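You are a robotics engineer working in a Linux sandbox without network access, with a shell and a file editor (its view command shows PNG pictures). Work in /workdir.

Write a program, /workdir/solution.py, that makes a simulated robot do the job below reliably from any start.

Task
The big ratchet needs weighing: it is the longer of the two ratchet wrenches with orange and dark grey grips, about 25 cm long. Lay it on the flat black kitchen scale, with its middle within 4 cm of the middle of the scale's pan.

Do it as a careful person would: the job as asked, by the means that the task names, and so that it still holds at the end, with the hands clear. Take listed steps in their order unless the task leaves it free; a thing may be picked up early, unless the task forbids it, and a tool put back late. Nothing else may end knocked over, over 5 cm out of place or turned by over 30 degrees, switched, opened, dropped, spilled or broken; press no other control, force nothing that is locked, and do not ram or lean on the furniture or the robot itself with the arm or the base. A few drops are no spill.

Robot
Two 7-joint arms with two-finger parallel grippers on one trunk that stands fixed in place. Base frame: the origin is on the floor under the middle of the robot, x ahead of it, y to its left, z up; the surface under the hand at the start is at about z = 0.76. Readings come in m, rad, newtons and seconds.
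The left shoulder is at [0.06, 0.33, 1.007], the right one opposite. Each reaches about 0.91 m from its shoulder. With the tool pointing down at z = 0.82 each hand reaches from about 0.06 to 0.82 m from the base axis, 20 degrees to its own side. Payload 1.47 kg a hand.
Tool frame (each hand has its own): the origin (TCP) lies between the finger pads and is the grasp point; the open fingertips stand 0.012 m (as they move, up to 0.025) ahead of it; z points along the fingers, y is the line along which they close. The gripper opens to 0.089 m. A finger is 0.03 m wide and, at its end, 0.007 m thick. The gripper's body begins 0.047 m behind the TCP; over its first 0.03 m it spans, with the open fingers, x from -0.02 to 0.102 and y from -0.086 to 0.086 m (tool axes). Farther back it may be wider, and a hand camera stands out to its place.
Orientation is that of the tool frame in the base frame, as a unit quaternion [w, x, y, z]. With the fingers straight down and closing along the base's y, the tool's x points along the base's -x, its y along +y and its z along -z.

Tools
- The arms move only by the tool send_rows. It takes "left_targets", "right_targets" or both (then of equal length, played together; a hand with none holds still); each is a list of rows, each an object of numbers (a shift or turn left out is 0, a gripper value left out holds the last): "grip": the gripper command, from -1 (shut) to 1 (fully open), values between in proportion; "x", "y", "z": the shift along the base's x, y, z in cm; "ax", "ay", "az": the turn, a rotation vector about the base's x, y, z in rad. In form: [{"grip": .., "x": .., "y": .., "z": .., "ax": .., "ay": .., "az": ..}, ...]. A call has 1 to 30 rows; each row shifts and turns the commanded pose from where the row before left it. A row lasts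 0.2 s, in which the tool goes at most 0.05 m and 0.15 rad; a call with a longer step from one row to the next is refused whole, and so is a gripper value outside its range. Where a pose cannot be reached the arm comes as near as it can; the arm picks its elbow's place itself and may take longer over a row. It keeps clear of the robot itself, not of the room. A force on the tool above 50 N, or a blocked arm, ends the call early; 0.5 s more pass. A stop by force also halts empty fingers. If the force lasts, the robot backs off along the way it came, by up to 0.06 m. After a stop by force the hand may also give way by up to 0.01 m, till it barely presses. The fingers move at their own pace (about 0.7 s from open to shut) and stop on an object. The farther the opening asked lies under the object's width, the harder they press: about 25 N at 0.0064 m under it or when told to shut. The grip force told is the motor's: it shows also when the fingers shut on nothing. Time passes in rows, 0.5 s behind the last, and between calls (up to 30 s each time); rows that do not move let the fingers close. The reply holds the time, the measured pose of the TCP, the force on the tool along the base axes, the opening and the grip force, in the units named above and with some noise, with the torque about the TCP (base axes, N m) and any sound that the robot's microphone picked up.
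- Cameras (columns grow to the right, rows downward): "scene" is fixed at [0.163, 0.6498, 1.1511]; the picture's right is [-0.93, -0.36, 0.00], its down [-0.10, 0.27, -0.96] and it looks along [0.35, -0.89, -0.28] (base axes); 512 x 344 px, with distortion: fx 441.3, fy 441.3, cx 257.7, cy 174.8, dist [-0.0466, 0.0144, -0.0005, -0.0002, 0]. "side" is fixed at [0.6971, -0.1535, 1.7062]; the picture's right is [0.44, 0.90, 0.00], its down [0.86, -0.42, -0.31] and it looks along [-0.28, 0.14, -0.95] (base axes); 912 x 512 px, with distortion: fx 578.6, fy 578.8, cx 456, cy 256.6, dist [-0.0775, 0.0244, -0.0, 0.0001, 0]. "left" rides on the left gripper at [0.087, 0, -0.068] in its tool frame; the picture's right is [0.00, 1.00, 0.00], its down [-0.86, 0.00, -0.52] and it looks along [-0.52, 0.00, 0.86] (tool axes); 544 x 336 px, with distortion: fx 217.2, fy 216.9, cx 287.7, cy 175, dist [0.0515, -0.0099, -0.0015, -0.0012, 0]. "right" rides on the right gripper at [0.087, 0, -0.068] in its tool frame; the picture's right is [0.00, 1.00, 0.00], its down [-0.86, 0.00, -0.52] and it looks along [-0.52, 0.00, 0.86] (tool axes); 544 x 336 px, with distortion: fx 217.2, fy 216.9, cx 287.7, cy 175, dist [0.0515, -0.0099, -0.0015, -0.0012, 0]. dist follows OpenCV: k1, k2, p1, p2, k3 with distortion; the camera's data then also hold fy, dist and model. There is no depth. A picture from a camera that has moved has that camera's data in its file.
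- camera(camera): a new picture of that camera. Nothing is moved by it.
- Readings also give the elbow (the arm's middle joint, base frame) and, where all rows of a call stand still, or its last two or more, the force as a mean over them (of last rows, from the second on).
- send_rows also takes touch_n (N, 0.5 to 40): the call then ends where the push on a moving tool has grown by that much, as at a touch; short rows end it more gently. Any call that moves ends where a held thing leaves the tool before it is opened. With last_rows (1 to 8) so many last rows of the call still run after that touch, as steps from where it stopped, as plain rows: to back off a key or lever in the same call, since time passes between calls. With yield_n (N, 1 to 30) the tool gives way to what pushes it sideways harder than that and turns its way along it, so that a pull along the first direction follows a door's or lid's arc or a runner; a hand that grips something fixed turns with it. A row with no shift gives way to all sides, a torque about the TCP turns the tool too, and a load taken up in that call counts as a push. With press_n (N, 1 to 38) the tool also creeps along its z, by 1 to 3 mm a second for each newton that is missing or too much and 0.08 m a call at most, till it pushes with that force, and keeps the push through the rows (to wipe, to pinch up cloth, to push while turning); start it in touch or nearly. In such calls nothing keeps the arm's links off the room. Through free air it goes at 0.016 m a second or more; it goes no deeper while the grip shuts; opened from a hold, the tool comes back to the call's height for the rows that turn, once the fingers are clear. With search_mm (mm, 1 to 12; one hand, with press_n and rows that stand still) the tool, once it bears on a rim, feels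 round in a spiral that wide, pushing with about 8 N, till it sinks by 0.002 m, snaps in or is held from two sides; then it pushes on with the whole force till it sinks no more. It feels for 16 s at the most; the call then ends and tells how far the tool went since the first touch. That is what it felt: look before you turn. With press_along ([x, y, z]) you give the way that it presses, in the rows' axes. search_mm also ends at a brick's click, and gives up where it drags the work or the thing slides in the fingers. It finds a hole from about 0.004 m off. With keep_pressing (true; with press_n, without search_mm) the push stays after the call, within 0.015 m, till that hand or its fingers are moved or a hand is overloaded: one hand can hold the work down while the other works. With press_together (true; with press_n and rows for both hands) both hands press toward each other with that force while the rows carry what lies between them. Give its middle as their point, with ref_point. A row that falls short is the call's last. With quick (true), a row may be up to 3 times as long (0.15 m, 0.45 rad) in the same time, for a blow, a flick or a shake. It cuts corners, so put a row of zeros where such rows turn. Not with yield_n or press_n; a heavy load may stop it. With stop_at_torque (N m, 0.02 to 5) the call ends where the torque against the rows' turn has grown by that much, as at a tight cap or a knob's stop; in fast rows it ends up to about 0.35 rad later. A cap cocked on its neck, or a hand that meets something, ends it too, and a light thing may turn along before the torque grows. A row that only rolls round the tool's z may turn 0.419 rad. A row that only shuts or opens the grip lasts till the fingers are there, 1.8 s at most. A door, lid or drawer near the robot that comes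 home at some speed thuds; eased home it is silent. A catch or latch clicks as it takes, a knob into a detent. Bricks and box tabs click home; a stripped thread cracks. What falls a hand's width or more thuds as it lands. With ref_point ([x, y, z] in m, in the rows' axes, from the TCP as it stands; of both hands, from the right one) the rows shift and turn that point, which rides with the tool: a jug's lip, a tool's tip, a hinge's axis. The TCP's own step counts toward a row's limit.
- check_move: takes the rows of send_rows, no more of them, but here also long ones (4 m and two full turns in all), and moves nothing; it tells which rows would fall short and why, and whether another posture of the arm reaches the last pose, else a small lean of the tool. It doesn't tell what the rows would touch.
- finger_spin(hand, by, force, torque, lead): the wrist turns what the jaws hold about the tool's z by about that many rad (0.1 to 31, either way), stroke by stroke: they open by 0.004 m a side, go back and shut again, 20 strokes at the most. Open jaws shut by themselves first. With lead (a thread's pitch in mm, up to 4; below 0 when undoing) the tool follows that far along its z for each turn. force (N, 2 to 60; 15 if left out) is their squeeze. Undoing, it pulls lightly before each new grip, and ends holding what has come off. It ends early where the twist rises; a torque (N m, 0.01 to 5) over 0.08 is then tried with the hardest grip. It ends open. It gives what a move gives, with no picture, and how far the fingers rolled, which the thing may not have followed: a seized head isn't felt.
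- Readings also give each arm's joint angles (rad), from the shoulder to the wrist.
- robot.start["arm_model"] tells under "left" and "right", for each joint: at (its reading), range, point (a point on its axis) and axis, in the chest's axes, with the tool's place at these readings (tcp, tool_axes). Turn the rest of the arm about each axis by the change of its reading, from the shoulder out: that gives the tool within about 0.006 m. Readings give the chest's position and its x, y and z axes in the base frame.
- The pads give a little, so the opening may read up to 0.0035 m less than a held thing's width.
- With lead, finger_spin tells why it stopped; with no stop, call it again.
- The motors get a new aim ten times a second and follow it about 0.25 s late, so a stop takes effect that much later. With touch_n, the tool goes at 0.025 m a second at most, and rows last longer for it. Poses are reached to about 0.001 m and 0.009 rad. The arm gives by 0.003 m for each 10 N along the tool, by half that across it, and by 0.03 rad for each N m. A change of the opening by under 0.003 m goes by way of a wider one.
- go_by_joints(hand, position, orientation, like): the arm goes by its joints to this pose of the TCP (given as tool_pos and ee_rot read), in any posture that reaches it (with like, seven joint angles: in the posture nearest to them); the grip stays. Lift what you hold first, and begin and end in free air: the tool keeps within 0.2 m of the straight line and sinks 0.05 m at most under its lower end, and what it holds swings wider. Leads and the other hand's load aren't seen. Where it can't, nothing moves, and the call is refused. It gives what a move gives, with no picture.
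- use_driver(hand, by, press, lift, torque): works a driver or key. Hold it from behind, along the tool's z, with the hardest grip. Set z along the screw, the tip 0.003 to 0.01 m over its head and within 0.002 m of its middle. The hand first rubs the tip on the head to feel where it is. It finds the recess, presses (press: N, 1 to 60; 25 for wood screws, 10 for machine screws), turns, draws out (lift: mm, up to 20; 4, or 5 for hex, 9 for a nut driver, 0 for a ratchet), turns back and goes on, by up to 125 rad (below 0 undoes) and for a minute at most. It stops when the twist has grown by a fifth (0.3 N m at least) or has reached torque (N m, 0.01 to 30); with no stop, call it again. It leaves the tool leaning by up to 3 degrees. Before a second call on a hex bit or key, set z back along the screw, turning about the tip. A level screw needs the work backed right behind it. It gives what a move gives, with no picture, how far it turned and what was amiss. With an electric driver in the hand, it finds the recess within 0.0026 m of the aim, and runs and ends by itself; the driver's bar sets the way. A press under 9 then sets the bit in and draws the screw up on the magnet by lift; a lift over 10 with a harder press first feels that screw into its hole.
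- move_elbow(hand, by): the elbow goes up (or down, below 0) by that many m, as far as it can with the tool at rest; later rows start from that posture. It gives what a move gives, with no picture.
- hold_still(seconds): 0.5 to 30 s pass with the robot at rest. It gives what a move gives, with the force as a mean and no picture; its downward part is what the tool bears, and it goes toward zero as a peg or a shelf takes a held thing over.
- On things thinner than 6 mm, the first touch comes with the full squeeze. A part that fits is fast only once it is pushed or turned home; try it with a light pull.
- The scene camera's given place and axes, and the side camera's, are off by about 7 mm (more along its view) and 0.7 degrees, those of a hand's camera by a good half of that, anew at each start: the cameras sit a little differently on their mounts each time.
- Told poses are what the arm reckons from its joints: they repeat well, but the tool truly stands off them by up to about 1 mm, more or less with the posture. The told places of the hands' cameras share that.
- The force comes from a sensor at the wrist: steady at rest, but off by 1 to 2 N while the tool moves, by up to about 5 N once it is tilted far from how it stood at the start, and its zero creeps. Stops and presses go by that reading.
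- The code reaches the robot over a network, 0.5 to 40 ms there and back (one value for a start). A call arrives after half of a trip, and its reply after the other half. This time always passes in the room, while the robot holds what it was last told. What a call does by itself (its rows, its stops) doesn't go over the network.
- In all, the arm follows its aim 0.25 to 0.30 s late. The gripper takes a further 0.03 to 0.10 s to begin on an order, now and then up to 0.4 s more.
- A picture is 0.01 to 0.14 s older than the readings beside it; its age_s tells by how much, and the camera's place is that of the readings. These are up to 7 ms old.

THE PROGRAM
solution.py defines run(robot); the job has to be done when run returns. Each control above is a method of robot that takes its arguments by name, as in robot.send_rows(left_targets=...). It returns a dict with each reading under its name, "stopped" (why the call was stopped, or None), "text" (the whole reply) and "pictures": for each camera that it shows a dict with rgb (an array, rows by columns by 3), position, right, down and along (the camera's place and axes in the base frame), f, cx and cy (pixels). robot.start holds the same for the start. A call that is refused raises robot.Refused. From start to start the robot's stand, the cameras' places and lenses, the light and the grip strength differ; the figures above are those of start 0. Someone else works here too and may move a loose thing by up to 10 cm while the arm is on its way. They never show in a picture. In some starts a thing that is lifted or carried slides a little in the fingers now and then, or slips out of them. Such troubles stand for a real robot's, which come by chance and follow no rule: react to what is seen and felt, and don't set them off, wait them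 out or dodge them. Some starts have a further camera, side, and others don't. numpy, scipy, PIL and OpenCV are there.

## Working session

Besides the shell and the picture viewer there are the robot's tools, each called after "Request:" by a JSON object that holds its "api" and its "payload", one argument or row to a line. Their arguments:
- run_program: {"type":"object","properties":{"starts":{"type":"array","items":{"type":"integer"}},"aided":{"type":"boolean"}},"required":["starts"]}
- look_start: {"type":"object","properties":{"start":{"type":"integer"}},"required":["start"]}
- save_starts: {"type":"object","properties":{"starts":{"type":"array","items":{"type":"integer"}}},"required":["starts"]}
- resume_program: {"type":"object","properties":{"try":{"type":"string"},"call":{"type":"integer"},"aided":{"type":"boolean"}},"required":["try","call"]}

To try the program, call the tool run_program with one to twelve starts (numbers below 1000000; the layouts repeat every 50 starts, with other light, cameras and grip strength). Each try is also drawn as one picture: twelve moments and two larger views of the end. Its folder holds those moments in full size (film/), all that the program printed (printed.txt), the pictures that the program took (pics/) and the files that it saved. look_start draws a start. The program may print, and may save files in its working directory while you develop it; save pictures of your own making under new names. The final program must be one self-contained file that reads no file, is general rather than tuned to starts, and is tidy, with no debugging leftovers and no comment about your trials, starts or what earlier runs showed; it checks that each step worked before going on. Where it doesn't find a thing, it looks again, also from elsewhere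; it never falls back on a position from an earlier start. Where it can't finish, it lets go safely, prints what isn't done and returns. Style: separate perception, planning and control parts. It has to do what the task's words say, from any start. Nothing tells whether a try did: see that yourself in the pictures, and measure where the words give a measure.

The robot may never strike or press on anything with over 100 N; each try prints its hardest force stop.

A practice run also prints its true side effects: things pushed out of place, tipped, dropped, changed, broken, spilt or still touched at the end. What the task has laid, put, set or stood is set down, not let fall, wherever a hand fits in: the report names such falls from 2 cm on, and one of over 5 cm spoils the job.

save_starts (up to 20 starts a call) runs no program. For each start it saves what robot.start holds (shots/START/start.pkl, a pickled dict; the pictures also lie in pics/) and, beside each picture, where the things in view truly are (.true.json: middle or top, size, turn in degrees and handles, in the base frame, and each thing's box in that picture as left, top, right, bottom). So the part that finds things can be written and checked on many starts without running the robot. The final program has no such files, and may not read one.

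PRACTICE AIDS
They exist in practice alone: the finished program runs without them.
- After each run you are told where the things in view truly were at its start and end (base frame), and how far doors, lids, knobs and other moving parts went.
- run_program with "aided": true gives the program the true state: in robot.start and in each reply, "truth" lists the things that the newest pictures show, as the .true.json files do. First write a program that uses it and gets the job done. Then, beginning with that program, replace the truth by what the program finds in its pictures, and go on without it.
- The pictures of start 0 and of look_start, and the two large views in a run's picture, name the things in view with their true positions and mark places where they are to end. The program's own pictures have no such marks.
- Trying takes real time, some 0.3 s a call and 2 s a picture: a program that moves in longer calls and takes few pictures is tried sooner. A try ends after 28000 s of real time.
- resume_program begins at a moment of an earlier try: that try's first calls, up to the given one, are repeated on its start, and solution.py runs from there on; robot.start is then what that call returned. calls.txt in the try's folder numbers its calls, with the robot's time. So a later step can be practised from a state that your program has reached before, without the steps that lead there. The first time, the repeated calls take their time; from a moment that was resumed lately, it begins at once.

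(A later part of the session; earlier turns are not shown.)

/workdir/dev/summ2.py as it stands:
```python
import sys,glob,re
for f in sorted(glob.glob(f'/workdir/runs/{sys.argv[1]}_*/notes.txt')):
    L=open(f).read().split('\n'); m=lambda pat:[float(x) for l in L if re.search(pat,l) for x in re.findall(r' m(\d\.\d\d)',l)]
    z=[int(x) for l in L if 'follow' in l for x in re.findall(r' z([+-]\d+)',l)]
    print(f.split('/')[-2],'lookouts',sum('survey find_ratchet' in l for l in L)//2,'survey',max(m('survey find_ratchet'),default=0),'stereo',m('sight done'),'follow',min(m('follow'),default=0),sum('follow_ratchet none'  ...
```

Request:
{"api": "run_program", "payload": {
  "starts": [237,221,265,245,272,238,38,33,30],
  "aided": true
}}

```text
start 237: the program ran to its end; ended at 78 s after 51 calls; force stops 0; side effects: none; picture: runs/019_start237/film.png
truly, at the start (base frame, m): big ratchet middle [0.663, 0.106, 0.778], turned 177.0 degrees; kitchen scale pan top [0.388, -0.11, 0.778], turned -90.0 degrees; kitchen scale middle [0.37, -0.11, 0.769], turned -90.0 degrees; kitchen scale tare button middle [0.284, -0.165, 0.779], slid to -0.0 (shut 0.0, open 0.002); spinner handle middle [0.585, 0.206, 0.772], turned 100.0 degrees; bit case catch middle [0.606, -0.155, 0.785], turned to -0.0 degrees (shut 0.0, open 25.0); worn sealing ring middle [0.592, 0.272, 0.769], turned -90.0 degrees; reducer cover middle [0.596, 0.271, 0.766], turned -90.0 degrees; long spline bit middle [0.568, 0.028, 0.774], turned -102.0 degrees; bit case lid middle [0.632, -0.098, 0.772], turned to 180.0 degrees (shut 0.0, open 180.0); long spline bit middle [0.583, 0.025, 0.774], turned -102.0 degrees; small ratchet middle [0.649, 0.154, 0.771], turned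 -164.0 degrees; long hex bit middle [0.598, 0.023, 0.774], turned -102.0 degrees; reducer body middle [0.597, 0.362, 0.783], turned -90.0 degrees; long hex bit middle [0.614, 0.019, 0.774], turned -102.0 degrees; small socket middle [0.667, 0.219, 0.766], turned 100.0 degrees
truly, at the end (base frame, m): big ratchet middle [0.372, -0.095, 0.796], turned 141.0 degrees; kitchen scale pan top [0.388, -0.11, 0.778], turned -90.0 degrees; spinner handle middle [0.585, 0.206, 0.772], turned 100.0 degrees; small ratchet middle [0.649, 0.154, 0.771], turned -164.0 degrees; long spline bit middle [0.568, 0.028, 0.774], turned -102.0 degrees; worn sealing ring middle [0.592, 0.272, 0.769], turned -90.0 degrees; long spline bit middle [0.583, 0.025, 0.774], turned -102.0 degrees; reducer cover middle [0.596, 0.271, 0.766], turned -90.0 degrees; small ratchet reverse lever middle [0.689, 0.174, 0.774], turned to 25.0 degrees (shut -25.0, open 25.0); long hex bit middle [0.598, 0.023, 0.774], turned -102.0 degrees; small socket middle [0.667, 0.219, 0.766], turned 100.0 degrees; large socket middle [0.436, -0.184, 0.793], turned 141.0 degrees; long hex bit middle [0.614, 0.019, 0.774], turned -102.0 degrees; small ratchet release button middle [0.704, 0.177, 0.775], slid to -0.0 (shut 0.0, open 0.003); star bit socket middle [0.712, 0.149, 0.769], turned -164.0 degrees; long star bit middle [0.651, 0.011, 0.774], turned -102.0 degrees
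truly, parts that move: kitchen scale tare button slides from 0 (shut) to 2 (open) mm: -0 at the start, -0 to -0 on the way, -0 at the end; bit case catch turns from 0 (shut) to 25 (open) degrees: -0 at the start, -0 to -0 on the way, -0 at the end; bit case lid turns from 0 (shut) to 180 (open) degrees: 180 at the start, 180 to 180 on the way, 180 at the end; small ratchet reverse lever turns from -25 (shut) to 25 (open) degrees: 25 at the start, 25 to 25 on the way, 25 at the end; small ratchet release button slides from 0 (shut) to 3 (open) mm: -0 at the start, -0 to -0 on the way, -0 at the end; big ratchet reverse lever turns from -25 (shut) to 25 (open) degrees: 25 at the start, 25 to 25 on the way, 25 at the end; small ratchet drive turns from 0 (shut) to 360 (open) degrees: 0 at the start, 0 to 0 on the way, 0 at the end; big ratchet release button slides from 0 (shut) to 3 (open) mm: -0 at the start, -0 to -0 on the way, -0 at the end
Done: the big ratchet lies on the scale, 2.0 cm from the middle of the pan.

start 221: the program ran to its end; ended at 83 s after 55 calls; force stops 0; side effects: none; picture: runs/019_start221/film.png
truly, at the start (base frame, m): big ratchet middle [0.663, 0.056, 0.778], turned 177.0 degrees; kitchen scale pan top [0.388, -0.16, 0.778], turned -90.0 degrees; spinner handle middle [0.585, 0.156, 0.772], turned 100.0 degrees; long spline bit middle [0.568, -0.022, 0.774], turned -102.0 degrees; long spline bit middle [0.583, -0.025, 0.774], turned -102.0 degrees; long hex bit middle [0.598, -0.027, 0.774], turned -102.0 degrees; worn sealing ring middle [0.592, 0.222, 0.769], turned -90.0 degrees; small ratchet middle [0.649, 0.104, 0.771], turned -164.0 degrees; reducer cover middle [0.596, 0.221, 0.766], turned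 -90.0 degrees; long hex bit middle [0.614, -0.031, 0.774], turned -102.0 degrees; kitchen scale middle [0.37, -0.16, 0.769], turned -90.0 degrees; small socket middle [0.667, 0.169, 0.766], turned 100.0 degrees; small ratchet reverse lever middle [0.689, 0.124, 0.774], turned to 25.0 degrees (shut -25.0, open 25.0); kitchen scale tare button middle [0.284, -0.215, 0.779], slid to -0.0 (shut 0.0, open 0.002); long star bit middle [0.651, -0.039, 0.774], turned -102.0 degrees; small ratchet release button middle [0.704, 0.127, 0.775], slid to -0.0 (shut 0.0, open 0.003)
truly, at the end (base frame, m): big ratchet middle [0.373, -0.148, 0.796], turned 139.0 degrees; kitchen scale pan top [0.388, -0.16, 0.778], turned -90.0 degrees; spinner handle middle [0.585, 0.156, 0.772], turned 100.0 degrees; worn sealing ring middle [0.592, 0.222, 0.769], turned -90.0 degrees; reducer cover middle [0.596, 0.221, 0.766], turned -90.0 degrees; small ratchet middle [0.649, 0.104, 0.771], turned -164.0 degrees; small socket middle [0.667, 0.169, 0.766], turned 100.0 degrees; small ratchet reverse lever middle [0.689, 0.124, 0.774], turned to 25.0 degrees (shut -25.0, open 25.0); large socket middle [0.434, -0.239, 0.793], turned 139.0 degrees; small ratchet release button middle [0.704, 0.127, 0.775], slid to -0.0 (shut 0.0, open 0.003); reducer body middle [0.597, 0.312, 0.783], turned -90.0 degrees; sheet of squared paper middle [0.652, 0.266, 0.76], its own corners [[0.549, 0.431, 0.76], [0.549, 0.101, 0.76], [0.755, 0.101, 0.76], [0.755, 0.431, 0.76]], 100% lying open; big ratchet release button middle [0.46, -0.209, 0.801], slid to -0.0 (shut 0.0, open 0.003); valve housing middle [0.707, 0.265, 0.793], turned -90.0 degrees; star bit socket middle [0.712, 0.099, 0.769], turned -164.0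 degrees; long spline bit middle [0.568, -0.022, 0.774], turned -102.0 degrees
truly, parts that move: small ratchet reverse lever turns from -25 (shut) to 25 (open) degrees: 25 at the start, 25 to 25 on the way, 25 at the end; kitchen scale tare button slides from 0 (shut) to 2 (open) mm: -0 at the start, -0 to -0 on the way, -0 at the end; small ratchet release button slides from 0 (shut) to 3 (open) mm: -0 at the start, -0 to -0 on the way, -0 at the end; bit case catch turns from 0 (shut) to 25 (open) degrees: -0 at the start, -0 to -0 on the way, -0 at the end; bit case lid turns from 0 (shut) to 180 (open) degrees: 180 at the start, 180 to 180 on the way, 180 at the end; big ratchet reverse lever turns from -25 (shut) to 25 (open) degrees: 25 at the start, 25 to 25 on the way, 25 at the end; small ratchet drive turns from 0 (shut) to 360 (open) degrees: 0 at the start, 0 to 0 on the way, 0 at the end; big ratchet release button slides from 0 (shut) to 3 (open) mm: -0 at the start, -0 to -0 on the way, -0 at the end
Done: the big ratchet lies on the scale, 1.6 cm from the middle of the pan.

start 265: the program ran to its end; ended at 80 s after 51 calls; force stops 0; side effects: none; picture: runs/019_start265/film.png
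truly, at the start (base frame, m): big ratchet middle [0.663, 0.056, 0.778], turned 177.0 degrees; kitchen scale pan top [0.388, -0.16, 0.778], turned -90.0 degrees; spinner handle middle [0.585, 0.156, 0.772], turned 100.0 degrees; kitchen scale middle [0.37, -0.16, 0.769], turned -90.0 degrees; kitchen scale tare button middle [0.284, -0.215, 0.779], slid to -0.0 (shut 0.0, open 0.002); worn sealing ring middle [0.592, 0.222, 0.769], turned -90.0 degrees; long spline bit middle [0.568, -0.022, 0.774], turned -102.0 degrees; reducer cover middle [0.596, 0.221, 0.766], turned -90.0 degrees; bit case catch middle [0.606, -0.205, 0.785], turned to -0.0 degrees (shut 0.0, open 25.0); long spline bit middle [0.583, -0.025, 0.774], turned -102.0 degrees; small ratchet middle [0.649, 0.104, 0.771], turned -164.0 degrees; long hex bit middle [0.598, -0.027, 0.774], turned -102.0 degrees; long hex bit middle [0.614, -0.031, 0.774], turned -102.0 degrees; small socket middle [0.667, 0.169, 0.766], turned 100.0 degrees; bit case lid middle [0.632, -0.148, 0.772], turned to 180.0 degrees (shut 0.0, open 180.0); reducer body middle [0.597, 0.312, 0.783], turned -90.0 degrees
truly, at the end (base frame, m): big ratchet middle [0.371, -0.148, 0.796], turned 141.0 degrees; kitchen scale pan top [0.388, -0.16, 0.778], turned -90.0 degrees; spinner handle middle [0.585, 0.156, 0.772], turned 100.0 degrees; worn sealing ring middle [0.592, 0.222, 0.769], turned -90.0 degrees; reducer cover middle [0.596, 0.221, 0.766], turned -90.0 degrees; small ratchet middle [0.649, 0.104, 0.771], turned -164.0 degrees; small socket middle [0.667, 0.169, 0.766], turned 100.0 degrees; large socket middle [0.435, -0.237, 0.793], turned 141.0 degrees; reducer body middle [0.597, 0.312, 0.783], turned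 -90.0 degrees; sheet of squared paper middle [0.652, 0.266, 0.76], its own corners [[0.549, 0.431, 0.76], [0.549, 0.101, 0.76], [0.755, 0.101, 0.76], [0.755, 0.431, 0.76]], 100% lying open; valve housing middle [0.707, 0.265, 0.793], turned -90.0 degrees; star bit socket middle [0.712, 0.099, 0.769], turned -164.0 degrees; long spline bit middle [0.568, -0.022, 0.774], turned -102.0 degrees; big ratchet release button middle [0.46, -0.205, 0.801], slid to -0.0 (shut 0.0, open 0.003); long spline bit middle [0.583, -0.025, 0.774], turned -102.0 degrees; long hex bit middle [0.598, -0.027, 0.774], turned -102.0 degrees
truly, parts that move: kitchen scale tare button slides from 0 (shut) to 2 (open) mm: -0 at the start, -0 to -0 on the way, -0 at the end; bit case catch turns from 0 (shut) to 25 (open) degrees: -0 at the start, -0 to -0 on the way, -0 at the end; bit case lid turns from 0 (shut) to 180 (open) degrees: 180 at the start, 180 to 180 on the way, 180 at the end; big ratchet reverse lever turns from -25 (shut) to 25 (open) degrees: 25 at the start, 25 to 25 on the way, 25 at the end; big ratchet release button slides from 0 (shut) to 3 (open) mm: -0 at the start, -0 to -0 on the way, -0 at the end; small ratchet reverse lever turns from -25 (shut) to 25 (open) degrees: 25 at the start, 25 to 25 on the way, 25 at the end; small ratchet release button slides from 0 (shut) to 3 (open) mm: -0 at the start, -0 to -0 on the way, -0 at the end; small ratchet drive turns from 0 (shut) to 360 (open) degrees: 0 at the start, 0 to 0 on the way, 0 at the end
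Done: the big ratchet lies on the scale, 2.1 cm from the middle of the pan.

start 245: the program ran to its end; ended at 77 s after 51 calls; force stops 0; side effects: none; picture: runs/019_start245/film.png
truly, at the start (base frame, m): big ratchet middle [0.663, 0.106, 0.778], turned 177.0 degrees; kitchen scale pan top [0.388, -0.11, 0.778], turned -90.0 degrees; kitchen scale middle [0.37, -0.11, 0.769], turned -90.0 degrees; kitchen scale tare button middle [0.284, -0.165, 0.779], slid to -0.0 (shut 0.0, open 0.002); bit case catch middle [0.606, -0.155, 0.785], turned to -0.0 degrees (shut 0.0, open 25.0); bit case lid middle [0.632, -0.098, 0.772], turned to 180.0 degrees (shut 0.0, open 180.0); spinner handle middle [0.585, 0.206, 0.772], turned 100.0 degrees; long spline bit middle [0.568, 0.028, 0.774], turned -102.0 degrees; long spline bit middle [0.583, 0.025, 0.774], turned -102.0 degrees; long hex bit middle [0.598, 0.023, 0.774], turned -102.0 degrees; long hex bit middle [0.614, 0.019, 0.774], turned -102.0 degrees; worn sealing ring middle [0.592, 0.272, 0.769], turned -90.0 degrees; reducer cover middle [0.596, 0.271, 0.766], turned -90.0 degrees; long star bit middle [0.651, 0.011, 0.774], turned -102.0 degrees; short hex bit middle [0.681, -0.019, 0.774], turned -102.0 degrees; small ratchet middle [0.649, 0.154, 0.771], turned -164.0 degrees
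truly, at the end (base frame, m): big ratchet middle [0.369, -0.099, 0.796], turned 139.0 degrees; kitchen scale pan top [0.388, -0.11, 0.778], turned -90.0 degrees; spinner handle middle [0.585, 0.206, 0.772], turned 100.0 degrees; small ratchet middle [0.649, 0.154, 0.771], turned -164.0 degrees; long spline bit middle [0.568, 0.028, 0.774], turned -102.0 degrees; worn sealing ring middle [0.592, 0.272, 0.769], turned -90.0 degrees; long spline bit middle [0.583, 0.025, 0.774], turned -102.0 degrees; reducer cover middle [0.596, 0.271, 0.766], turned -90.0 degrees; large socket middle [0.431, -0.19, 0.793], turned 139.0 degrees; long hex bit middle [0.598, 0.023, 0.774], turned -102.0 degrees; small socket middle [0.667, 0.219, 0.766], turned 100.0 degrees; long hex bit middle [0.614, 0.019, 0.774], turned -102.0 degrees; star bit socket middle [0.712, 0.149, 0.769], turned -164.0 degrees; big ratchet release button middle [0.457, -0.159, 0.801], slid to -0.0 (shut 0.0, open 0.003); long star bit middle [0.651, 0.011, 0.774], turned -102.0 degrees; big ratchet reverse lever middle [0.439, -0.142, 0.8], turned to 25.0 degrees (shut -25.0, open 25.0)
truly, parts that move: kitchen scale tare button slides from 0 (shut) to 2 (open) mm: -0 at the start, -0 to -0 on the way, -0 at the end; bit case catch turns from 0 (shut) to 25 (open) degrees: -0 at the start, -0 to -0 on the way, -0 at the end; bit case lid turns from 0 (shut) to 180 (open) degrees: 180 at the start, 180 to 180 on the way, 180 at the end; big ratchet reverse lever turns from -25 (shut) to 25 (open) degrees: 25 at the start, 25 to 25 on the way, 25 at the end; big ratchet release button slides from 0 (shut) to 3 (open) mm: -0 at the start, -0 to -0 on the way, -0 at the end; small ratchet reverse lever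 turns from -25 (shut) to 25 (open) degrees: 25 at the start, 25 to 25 on the way, 25 at the end; small ratchet release button slides from 0 (shut) to 3 (open) mm: -0 at the start, -0 to -0 on the way, -0 at the end; small ratchet drive turns from 0 (shut) to 360 (open) degrees: 0 at the start, 0 to 0 on the way, 0 at the end
Done: the big ratchet lies on the scale, 1.9 cm from the middle of the pan.

start 272: the program ran to its end; ended at 81 s after 55 calls; force stops 0; side effects: none; picture: runs/019_start272/film.png
truly, at the start (base frame, m): big ratchet middle [0.663, 0.156, 0.778], turned 177.0 degrees; kitchen scale pan top [0.388, -0.06, 0.778], turned -90.0 degrees; spinner handle middle [0.585, 0.256, 0.772], turned 100.0 degrees; kitchen scale middle [0.37, -0.06, 0.769], turned -90.0 degrees; bit case catch middle [0.606, -0.105, 0.785], turned to -0.0 degrees (shut 0.0, open 25.0); kitchen scale tare button middle [0.284, -0.115, 0.779], slid to -0.0 (shut 0.0, open 0.002); long spline bit middle [0.568, 0.078, 0.774], turned -102.0 degrees; worn sealing ring middle [0.592, 0.322, 0.769], turned -90.0 degrees; reducer cover middle [0.596, 0.321, 0.766], turned -90.0 degrees; long spline bit middle [0.583, 0.075, 0.774], turned -102.0 degrees; small ratchet middle [0.649, 0.204, 0.771], turned -164.0 degrees; long hex bit middle [0.598, 0.073, 0.774], turned -102.0 degrees; long hex bit middle [0.614, 0.069, 0.774], turned -102.0 degrees; bit case lid middle [0.632, -0.048, 0.772], turned to 180.0 degrees (shut 0.0, open 180.0); small socket middle [0.667, 0.269, 0.766], turned 100.0 degrees; small ratchet reverse lever middle [0.689, 0.224, 0.774], turned to 25.0 degrees (shut -25.0, open 25.0)
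truly, at the end (base frame, m): big ratchet middle [0.374, -0.049, 0.796], turned 138.0 degrees; kitchen scale pan top [0.388, -0.06, 0.778], turned -90.0 degrees; long spline bit middle [0.568, 0.078, 0.774], turned -102.0 degrees; long spline bit middle [0.583, 0.075, 0.774], turned -102.0 degrees; spinner handle middle [0.585, 0.256, 0.772], turned 100.0 degrees; long hex bit middle [0.598, 0.073, 0.774], turned -102.0 degrees; long hex bit middle [0.614, 0.069, 0.774], turned -102.0 degrees; small ratchet middle [0.649, 0.204, 0.771], turned -164.0 degrees; long star bit middle [0.651, 0.061, 0.774], turned -102.0 degrees; large socket middle [0.434, -0.141, 0.793], turned 138.0 degrees; small ratchet reverse lever middle [0.689, 0.224, 0.774], turned to 25.0 degrees (shut -25.0, open 25.0); long star bit middle [0.668, 0.058, 0.774], turned -102.0 degrees; bit case middle [0.657, 0.066, 0.77], turned -102.0 degrees; short hex bit middle [0.694, 0.075, 0.774], turned -102.0 degrees; big ratchet release button middle [0.46, -0.112, 0.801], slid to -0.0 (shut 0.0, open 0.003); small socket middle [0.667, 0.269, 0.766], turned 100.0 degrees
truly, parts that move: bit case catch turns from 0 (shut) to 25 (open) degrees: -0 at the start, -0 to -0 on the way, -0 at the end; kitchen scale tare button slides from 0 (shut) to 2 (open) mm: -0 at the start, -0 to -0 on the way, -0 at the end; bit case lid turns from 0 (shut) to 180 (open) degrees: 180 at the start, 180 to 180 on the way, 180 at the end; small ratchet reverse lever turns from -25 (shut) to 25 (open) degrees: 25 at the start, 25 to 25 on the way, 25 at the end; big ratchet reverse lever turns from -25 (shut) to 25 (open) degrees: 25 at the start, 25 to 25 on the way, 25 at the end; small ratchet drive turns from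 0 (shut) to 360 (open) degrees: 0 at the start, 0 to 0 on the way, 0 at the end; big ratchet release button slides from 0 (shut) to 3 (open) mm: -0 at the start, -0 to -0 on the way, -0 at the end; big ratchet drive turns from 0 (shut) to 360 (open) degrees: 0 at the start, 0 to 0 on the way, 0 at the end
Done: the big ratchet lies on the scale, 1.5 cm from the middle of the pan.

start 238: the program ran to its end; ended at 79 s after 51 calls; force stops 0; side effects: none; picture: runs/019_start238/film.png
truly, at the start (base frame, m): big ratchet middle [0.663, 0.106, 0.778], turned 177.0 degrees; kitchen scale pan top [0.388, -0.11, 0.778], turned -90.0 degrees; kitchen scale middle [0.37, -0.11, 0.769], turned -90.0 degrees; bit case catch middle [0.606, -0.155, 0.785], turned to -0.0 degrees (shut 0.0, open 25.0); kitchen scale tare button middle [0.284, -0.165, 0.779], slid to -0.0 (shut 0.0, open 0.002); spinner handle middle [0.585, 0.206, 0.772], turned 100.0 degrees; worn sealing ring middle [0.592, 0.272, 0.769], turned -90.0 degrees; reducer cover middle [0.596, 0.271, 0.766], turned -90.0 degrees; bit case lid middle [0.632, -0.098, 0.772], turned to 180.0 degrees (shut 0.0, open 180.0); long spline bit middle [0.568, 0.028, 0.774], turned -102.0 degrees; long spline bit middle [0.583, 0.025, 0.774], turned -102.0 degrees; reducer body middle [0.597, 0.362, 0.783], turned -90.0 degrees; long hex bit middle [0.598, 0.023, 0.774], turned -102.0 degrees; long hex bit middle [0.614, 0.019, 0.774], turned -102.0 degrees; small ratchet middle [0.649, 0.154, 0.771], turned -164.0 degrees; small socket middle [0.667, 0.219, 0.766], turned 100.0 degrees
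truly, at the end (base frame, m): big ratchet middle [0.376, -0.102, 0.796], turned 139.0 degrees; kitchen scale pan top [0.388, -0.11, 0.778], turned -90.0 degrees; spinner handle middle [0.585, 0.206, 0.772], turned 100.0 degrees; small ratchet middle [0.649, 0.154, 0.771], turned -164.0 degrees; worn sealing ring middle [0.592, 0.272, 0.769], turned -90.0 degrees; long spline bit middle [0.568, 0.028, 0.774], turned -102.0 degrees; reducer cover middle [0.596, 0.271, 0.766], turned -90.0 degrees; long spline bit middle [0.583, 0.025, 0.774], turned -102.0 degrees; large socket middle [0.436, -0.194, 0.793], turned 139.0 degrees; small ratchet reverse lever middle [0.689, 0.174, 0.774], turned to 25.0 degrees (shut -25.0, open 25.0); long hex bit middle [0.598, 0.023, 0.774], turned -102.0 degrees; small socket middle [0.667, 0.219, 0.766], turned 100.0 degrees; small ratchet release button middle [0.704, 0.177, 0.775], slid to -0.0 (shut 0.0, open 0.003); long hex bit middle [0.614, 0.019, 0.774], turned -102.0 degrees; star bit socket middle [0.712, 0.149, 0.769], turned -164.0 degrees; big ratchet release button middle [0.463, -0.163, 0.801], slid to -0.0 (shut 0.0, open 0.003)
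truly, parts that move: bit case catch turns from 0 (shut) to 25 (open) degrees: -0 at the start, -0 to -0 on the way, -0 at the end; kitchen scale tare button slides from 0 (shut) to 2 (open) mm: -0 at the start, -0 to -0 on the way, -0 at the end; bit case lid turns from 0 (shut) to 180 (open) degrees: 180 at the start, 180 to 180 on the way, 180 at the end; small ratchet reverse lever turns from -25 (shut) to 25 (open) degrees: 25 at the start, 25 to 25 on the way, 25 at the end; small ratchet release button slides from 0 (shut) to 3 (open) mm: -0 at the start, -0 to -0 on the way, -0 at the end; big ratchet reverse lever turns from -25 (shut) to 25 (open) degrees: 25 at the start, 25 to 25 on the way, 25 at the end; small ratchet drive turns from 0 (shut) to 360 (open) degrees: 0 at the start, 0 to 0 on the way, 0 at the end; big ratchet release button slides from 0 (shut) to 3 (open) mm: -0 at the start, -0 to -0 on the way, -0 at the end
Done: the big ratchet lies on the scale, 1.3 cm from the middle of the pan.

start 38: the program ran to its end; ended at 80 s after 51 calls; force stops 0; side effects: none; picture: runs/019_start38/film.png
truly, at the start (base frame, m): big ratchet middle [0.663, 0.106, 0.778], turned 177.0 degrees; kitchen scale pan top [0.388, -0.11, 0.778], turned -90.0 degrees; kitchen scale middle [0.37, -0.11, 0.769], turned -90.0 degrees; kitchen scale tare button middle [0.284, -0.165, 0.779], slid to -0.0 (shut 0.0, open 0.002); bit case catch middle [0.606, -0.155, 0.785], turned to -0.0 degrees (shut 0.0, open 25.0); spinner handle middle [0.585, 0.206, 0.772], turned 100.0 degrees; long spline bit middle [0.568, 0.028, 0.774], turned -102.0 degrees; long spline bit middle [0.583, 0.025, 0.774], turned -102.0 degrees; bit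 case lid middle [0.632, -0.098, 0.772], turned to 180.0 degrees (shut 0.0, open 180.0); long hex bit middle [0.598, 0.023, 0.774], turned -102.0 degrees; small ratchet middle [0.649, 0.154, 0.771], turned -164.0 degrees; worn sealing ring middle [0.592, 0.272, 0.769], turned -90.0 degrees; long hex bit middle [0.614, 0.019, 0.774], turned -102.0 degrees; reducer cover middle [0.596, 0.271, 0.766], turned -90.0 degrees; long star bit middle [0.651, 0.011, 0.774], turned -102.0 degrees; small socket middle [0.667, 0.219, 0.766], turned 100.0 degrees
truly, at the end (base frame, m): big ratchet middle [0.372, -0.096, 0.796], turned 141.0 degrees; kitchen scale pan top [0.388, -0.11, 0.778], turned -90.0 degrees; spinner handle middle [0.585, 0.206, 0.772], turned 100.0 degrees; small ratchet middle [0.649, 0.154, 0.771], turned -164.0 degrees; long spline bit middle [0.568, 0.028, 0.774], turned -102.0 degrees; worn sealing ring middle [0.592, 0.272, 0.769], turned -90.0 degrees; long spline bit middle [0.583, 0.025, 0.774], turned -102.0 degrees; reducer cover middle [0.596, 0.271, 0.766], turned -90.0 degrees; small ratchet reverse lever middle [0.689, 0.174, 0.774], turned to 25.0 degrees (shut -25.0, open 25.0); long hex bit middle [0.598, 0.023, 0.774], turned -102.0 degrees; small socket middle [0.667, 0.219, 0.766], turned 100.0 degrees; large socket middle [0.437, -0.184, 0.793], turned 141.0 degrees; long hex bit middle [0.614, 0.019, 0.774], turned -102.0 degrees; star bit socket middle [0.712, 0.149, 0.769], turned -164.0 degrees; long star bit middle [0.651, 0.011, 0.774], turned -102.0 degrees; big ratchet release button middle [0.461, -0.153, 0.801], slid to -0.0 (shut 0.0, open 0.003)
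truly, parts that move: kitchen scale tare button slides from 0 (shut) to 2 (open) mm: -0 at the start, -0 to -0 on the way, -0 at the end; bit case catch turns from 0 (shut) to 25 (open) degrees: -0 at the start, -0 to -0 on the way, -0 at the end; bit case lid turns from 0 (shut) to 180 (open) degrees: 180 at the start, 180 to 180 on the way, 180 at the end; small ratchet reverse lever turns from -25 (shut) to 25 (open) degrees: 25 at the start, 25 to 25 on the way, 25 at the end; big ratchet reverse lever turns from -25 (shut) to 25 (open) degrees: 25 at the start, 25 to 25 on the way, 25 at the end; small ratchet release button slides from 0 (shut) to 3 (open) mm: -0 at the start, -0 to -0 on the way, -0 at the end; small ratchet drive turns from 0 (shut) to 360 (open) degrees: 0 at the start, 0 to 0 on the way, 0 at the end; big ratchet release button slides from 0 (shut) to 3 (open) mm: -0 at the start, -0 to -0 on the way, -0 at the end
Done: the big ratchet lies on the scale, 2.0 cm from the middle of the pan.

start 33: the program ran to its end; ended at 101 s after 63 calls; force stops 0; side effects: none; picture: runs/019_start33/film.png
truly, at the start (base frame, m): big ratchet middle [0.663, 0.156, 0.778], turned 177.0 degrees; kitchen scale pan top [0.388, -0.06, 0.778], turned -90.0 degrees; kitchen scale middle [0.37, -0.06, 0.769], turned -90.0 degrees; bit case catch middle [0.606, -0.105, 0.785], turned to -0.0 degrees (shut 0.0, open 25.0); kitchen scale tare button middle [0.284, -0.115, 0.779], slid to -0.0 (shut 0.0, open 0.002); spinner handle middle [0.585, 0.256, 0.772], turned 100.0 degrees; bit case lid middle [0.632, -0.048, 0.772], turned to 180.0 degrees (shut 0.0, open 180.0); long spline bit middle [0.568, 0.078, 0.774], turned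 -102.0 degrees; long spline bit middle [0.583, 0.075, 0.774], turned -102.0 degrees; long hex bit middle [0.598, 0.073, 0.774], turned -102.0 degrees; long hex bit middle [0.614, 0.069, 0.774], turned -102.0 degrees; worn sealing ring middle [0.592, 0.322, 0.769], turned -90.0 degrees; reducer cover middle [0.596, 0.321, 0.766], turned -90.0 degrees; small ratchet middle [0.649, 0.204, 0.771], turned -164.0 degrees; long star bit middle [0.651, 0.061, 0.774], turned -102.0 degrees; short hex bit middle [0.681, 0.031, 0.774], turned -102.0 degrees
truly, at the end (base frame, m): big ratchet middle [0.37, -0.048, 0.796], turned 141.0 degrees; kitchen scale pan top [0.388, -0.06, 0.778], turned -90.0 degrees; long spline bit middle [0.568, 0.078, 0.774], turned -102.0 degrees; long spline bit middle [0.583, 0.075, 0.774], turned -102.0 degrees; spinner handle middle [0.585, 0.256, 0.772], turned 100.0 degrees; long hex bit middle [0.598, 0.073, 0.774], turned -102.0 degrees; long hex bit middle [0.614, 0.069, 0.774], turned -102.0 degrees; small ratchet middle [0.649, 0.204, 0.771], turned -164.0 degrees; long star bit middle [0.651, 0.061, 0.774], turned -102.0 degrees; large socket middle [0.435, -0.137, 0.793], turned 141.0 degrees; long star bit middle [0.668, 0.058, 0.774], turned -102.0 degrees; bit case middle [0.657, 0.066, 0.77], turned -102.0 degrees; short hex bit middle [0.694, 0.075, 0.774], turned -102.0 degrees; small socket middle [0.667, 0.269, 0.766], turned 100.0 degrees; blender box lid middle [0.865, 0.122, 1.051], turned to -0.0 degrees (shut 0.0, open 150.0); star bit socket middle [0.712, 0.199, 0.769], turned -164.0 degrees
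truly, parts that move: bit case catch turns from 0 (shut) to 25 (open) degrees: -0 at the start, -0 to -0 on the way, -0 at the end; kitchen scale tare button slides from 0 (shut) to 2 (open) mm: -0 at the start, -0 to -0 on the way, -0 at the end; bit case lid turns from 0 (shut) to 180 (open) degrees: 180 at the start, 180 to 180 on the way, 180 at the end; pressure screw turns from 0 (shut) to 720 (open) degrees: 0 at the start, 0 to 0 on the way, 0 at the end; test pump slides from 0 (shut) to 55 (open) mm: -0 at the start, -0 to -0 on the way, -0 at the end; blender box lid turns from 0 (shut) to 150 (open) degrees: -0 at the start, -0 to -0 on the way, -0 at the end; small ratchet reverse lever turns from -25 (shut) to 25 (open) degrees: 25 at the start, 25 to 25 on the way, 25 at the end; big ratchet reverse lever turns from -25 (shut) to 25 (open) degrees: 25 at the start, 25 to 25 on the way, 25 at the end
Done: the big ratchet lies on the scale, 2.0 cm from the middle of the pan.

start 30: the program ran to its end; ended at 79 s after 51 calls; force stops 0; side effects: none; picture: runs/019_start30/film.png
truly, at the start (base frame, m): big ratchet middle [0.663, 0.106, 0.778], turned 177.0 degrees; kitchen scale pan top [0.388, -0.11, 0.778], turned -90.0 degrees; kitchen scale middle [0.37, -0.11, 0.769], turned -90.0 degrees; kitchen scale tare button middle [0.284, -0.165, 0.779], slid to -0.0 (shut 0.0, open 0.002); bit case catch middle [0.606, -0.155, 0.785], turned to -0.0 degrees (shut 0.0, open 25.0); bit case lid middle [0.632, -0.098, 0.772], turned to 180.0 degrees (shut 0.0, open 180.0); long spline bit middle [0.568, 0.028, 0.774], turned -102.0 degrees; long spline bit middle [0.583, 0.025, 0.774], turned -102.0 degrees; spinner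 handle middle [0.585, 0.206, 0.772], turned 100.0 degrees; long hex bit middle [0.598, 0.023, 0.774], turned -102.0 degrees; long hex bit middle [0.614, 0.019, 0.774], turned -102.0 degrees; long star bit middle [0.651, 0.011, 0.774], turned -102.0 degrees; worn sealing ring middle [0.592, 0.272, 0.769], turned -90.0 degrees; reducer cover middle [0.596, 0.271, 0.766], turned -90.0 degrees; short hex bit middle [0.681, -0.019, 0.774], turned -102.0 degrees; long star bit middle [0.668, 0.008, 0.774], turned -102.0 degrees
truly, at the end (base frame, m): big ratchet middle [0.369, -0.094, 0.796], turned 140.0 degrees; kitchen scale pan top [0.388, -0.11, 0.778], turned -90.0 degrees; spinner handle middle [0.585, 0.206, 0.772], turned 100.0 degrees; small ratchet middle [0.649, 0.154, 0.771], turned -164.0 degrees; long spline bit middle [0.568, 0.028, 0.774], turned -102.0 degrees; worn sealing ring middle [0.592, 0.272, 0.769], turned -90.0 degrees; long spline bit middle [0.583, 0.025, 0.774], turned -102.0 degrees; reducer cover middle [0.596, 0.271, 0.766], turned -90.0 degrees; long hex bit middle [0.598, 0.023, 0.774], turned -102.0 degrees; small socket middle [0.667, 0.219, 0.766], turned 100.0 degrees; large socket middle [0.432, -0.184, 0.793], turned 140.0 degrees; long hex bit middle [0.614, 0.019, 0.774], turned -102.0 degrees; star bit socket middle [0.712, 0.149, 0.769], turned -164.0 degrees; long star bit middle [0.651, 0.011, 0.774], turned -102.0 degrees; big ratchet release button middle [0.458, -0.153, 0.801], slid to -0.0 (shut 0.0, open 0.003); long star bit middle [0.668, 0.008, 0.774], turned -102.0 degrees
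truly, parts that move: kitchen scale tare button slides from 0 (shut) to 2 (open) mm: -0 at the start, -0 to -0 on the way, -0 at the end; bit case catch turns from 0 (shut) to 25 (open) degrees: -0 at the start, -0 to -0 on the way, -0 at the end; bit case lid turns from 0 (shut) to 180 (open) degrees: 180 at the start, 180 to 180 on the way, 180 at the end; big ratchet reverse lever turns from -25 (shut) to 25 (open) degrees: 25 at the start, 25 to 25 on the way, 25 at the end; big ratchet release button slides from 0 (shut) to 3 (open) mm: -0 at the start, -0 to -0 on the way, -0 at the end; small ratchet reverse lever turns from -25 (shut) to 25 (open) degrees: 25 at the start, 25 to 25 on the way, 25 at the end; small ratchet release button slides from 0 (shut) to 3 (open) mm: -0 at the start, -0 to -0 on the way, -0 at the end; small ratchet drive turns from 0 (shut) to 360 (open) degrees: 0 at the start, 0 to 0 on the way, 0 at the end
Done: the big ratchet lies on the scale, 2.3 cm from the middle of the pan.
```

```bash
cd /workdir/dev; python summ2.py $(ls ../runs | tail -1 | cut -c1-3)
```

```text
019_start221 lookouts 2 survey 0.9 stereo [0.84, 0.84] follow 0.82 0 z -3 -1 scale 0.65 0
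019_start237 lookouts 2 survey 0.86 stereo [0.79, 0.83] follow 0.86 0 z -2 1 scale 0.7 0
019_start238 lookouts 2 survey 0.85 stereo [0.81, 0.82] follow 0.86 0 z -1 1 scale 0.66 0
019_start245 lookouts 2 survey 0.89 stereo [0.88, 0.88] follow 0.87 0 z -2 -1 scale 0.68 0
019_start265 lookouts 2 survey 0.89 stereo [0.6, 0.69] follow 0.74 0 z -8 -4 scale 0.63 0
019_start272 lookouts 2 survey 0.83 stereo [0.85, 0.82] follow 0.87 0 z -1 2 scale 0.68 0
019_start30 lookouts 2 survey 0.85 stereo [0.78, 0.83] follow 0.84 0 z -4 -1 scale 0.7 0
019_start33 lookouts 5 survey 0.69 stereo [0.56, 0.76] follow 0.79 0 z -9 -2 scale 0.69 0
019_start38 lookouts 2 survey 0.88 stereo [0.87, 0.87] follow 0.87 0 z 0 1 scale 0.68 0
```

```bash
cd /workdir; ls; ls dev; wc -l dev/p[0-9]_*.py; cat dev/mkfinal.sh
```

```text
dev
pics
runs
shots
solution.py
start0
baseline_v1.py
collect.py
core.py
geo.py
harness.py
harness2.py
inject.py
load.py
m_left.png
m_scene.png
m_side.png
mkfinal.sh
mkinj.py
mont.py
p1_head.py
p2_view.py
p3_ratchet.py
p4_scale.py
p5_plan.py
p6_hands.py
p7_job.py
probe.py
sheet.py
summ.py
summ2.py
t1.py
t10.py
t11.py
t12.py
t13.py
t14.py
t15.py
t16.py
t17.py
t18.py
t19.py
t2.py
t20.py
t21.py
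t22.py
t23.py
t3.py
t4.py
t5.py
t6.py
t7.py
t8.py
t9.py
v1
z.png
   72 dev/p1_head.py
  119 dev/p2_view.py
  210 dev/p3_ratchet.py
  131 dev/p4_scale.py
  160 dev/p5_plan.py
  144 dev/p6_hands.py
  219 dev/p7_job.py
 1055 total
#!/bin/sh
cd /workdir; cat dev/p[0-9]_*.py | grep -v '# DEV' > solution.py; python -c "import ast;ast.parse(open('solution.py').read())"; wc -l solution.py
```

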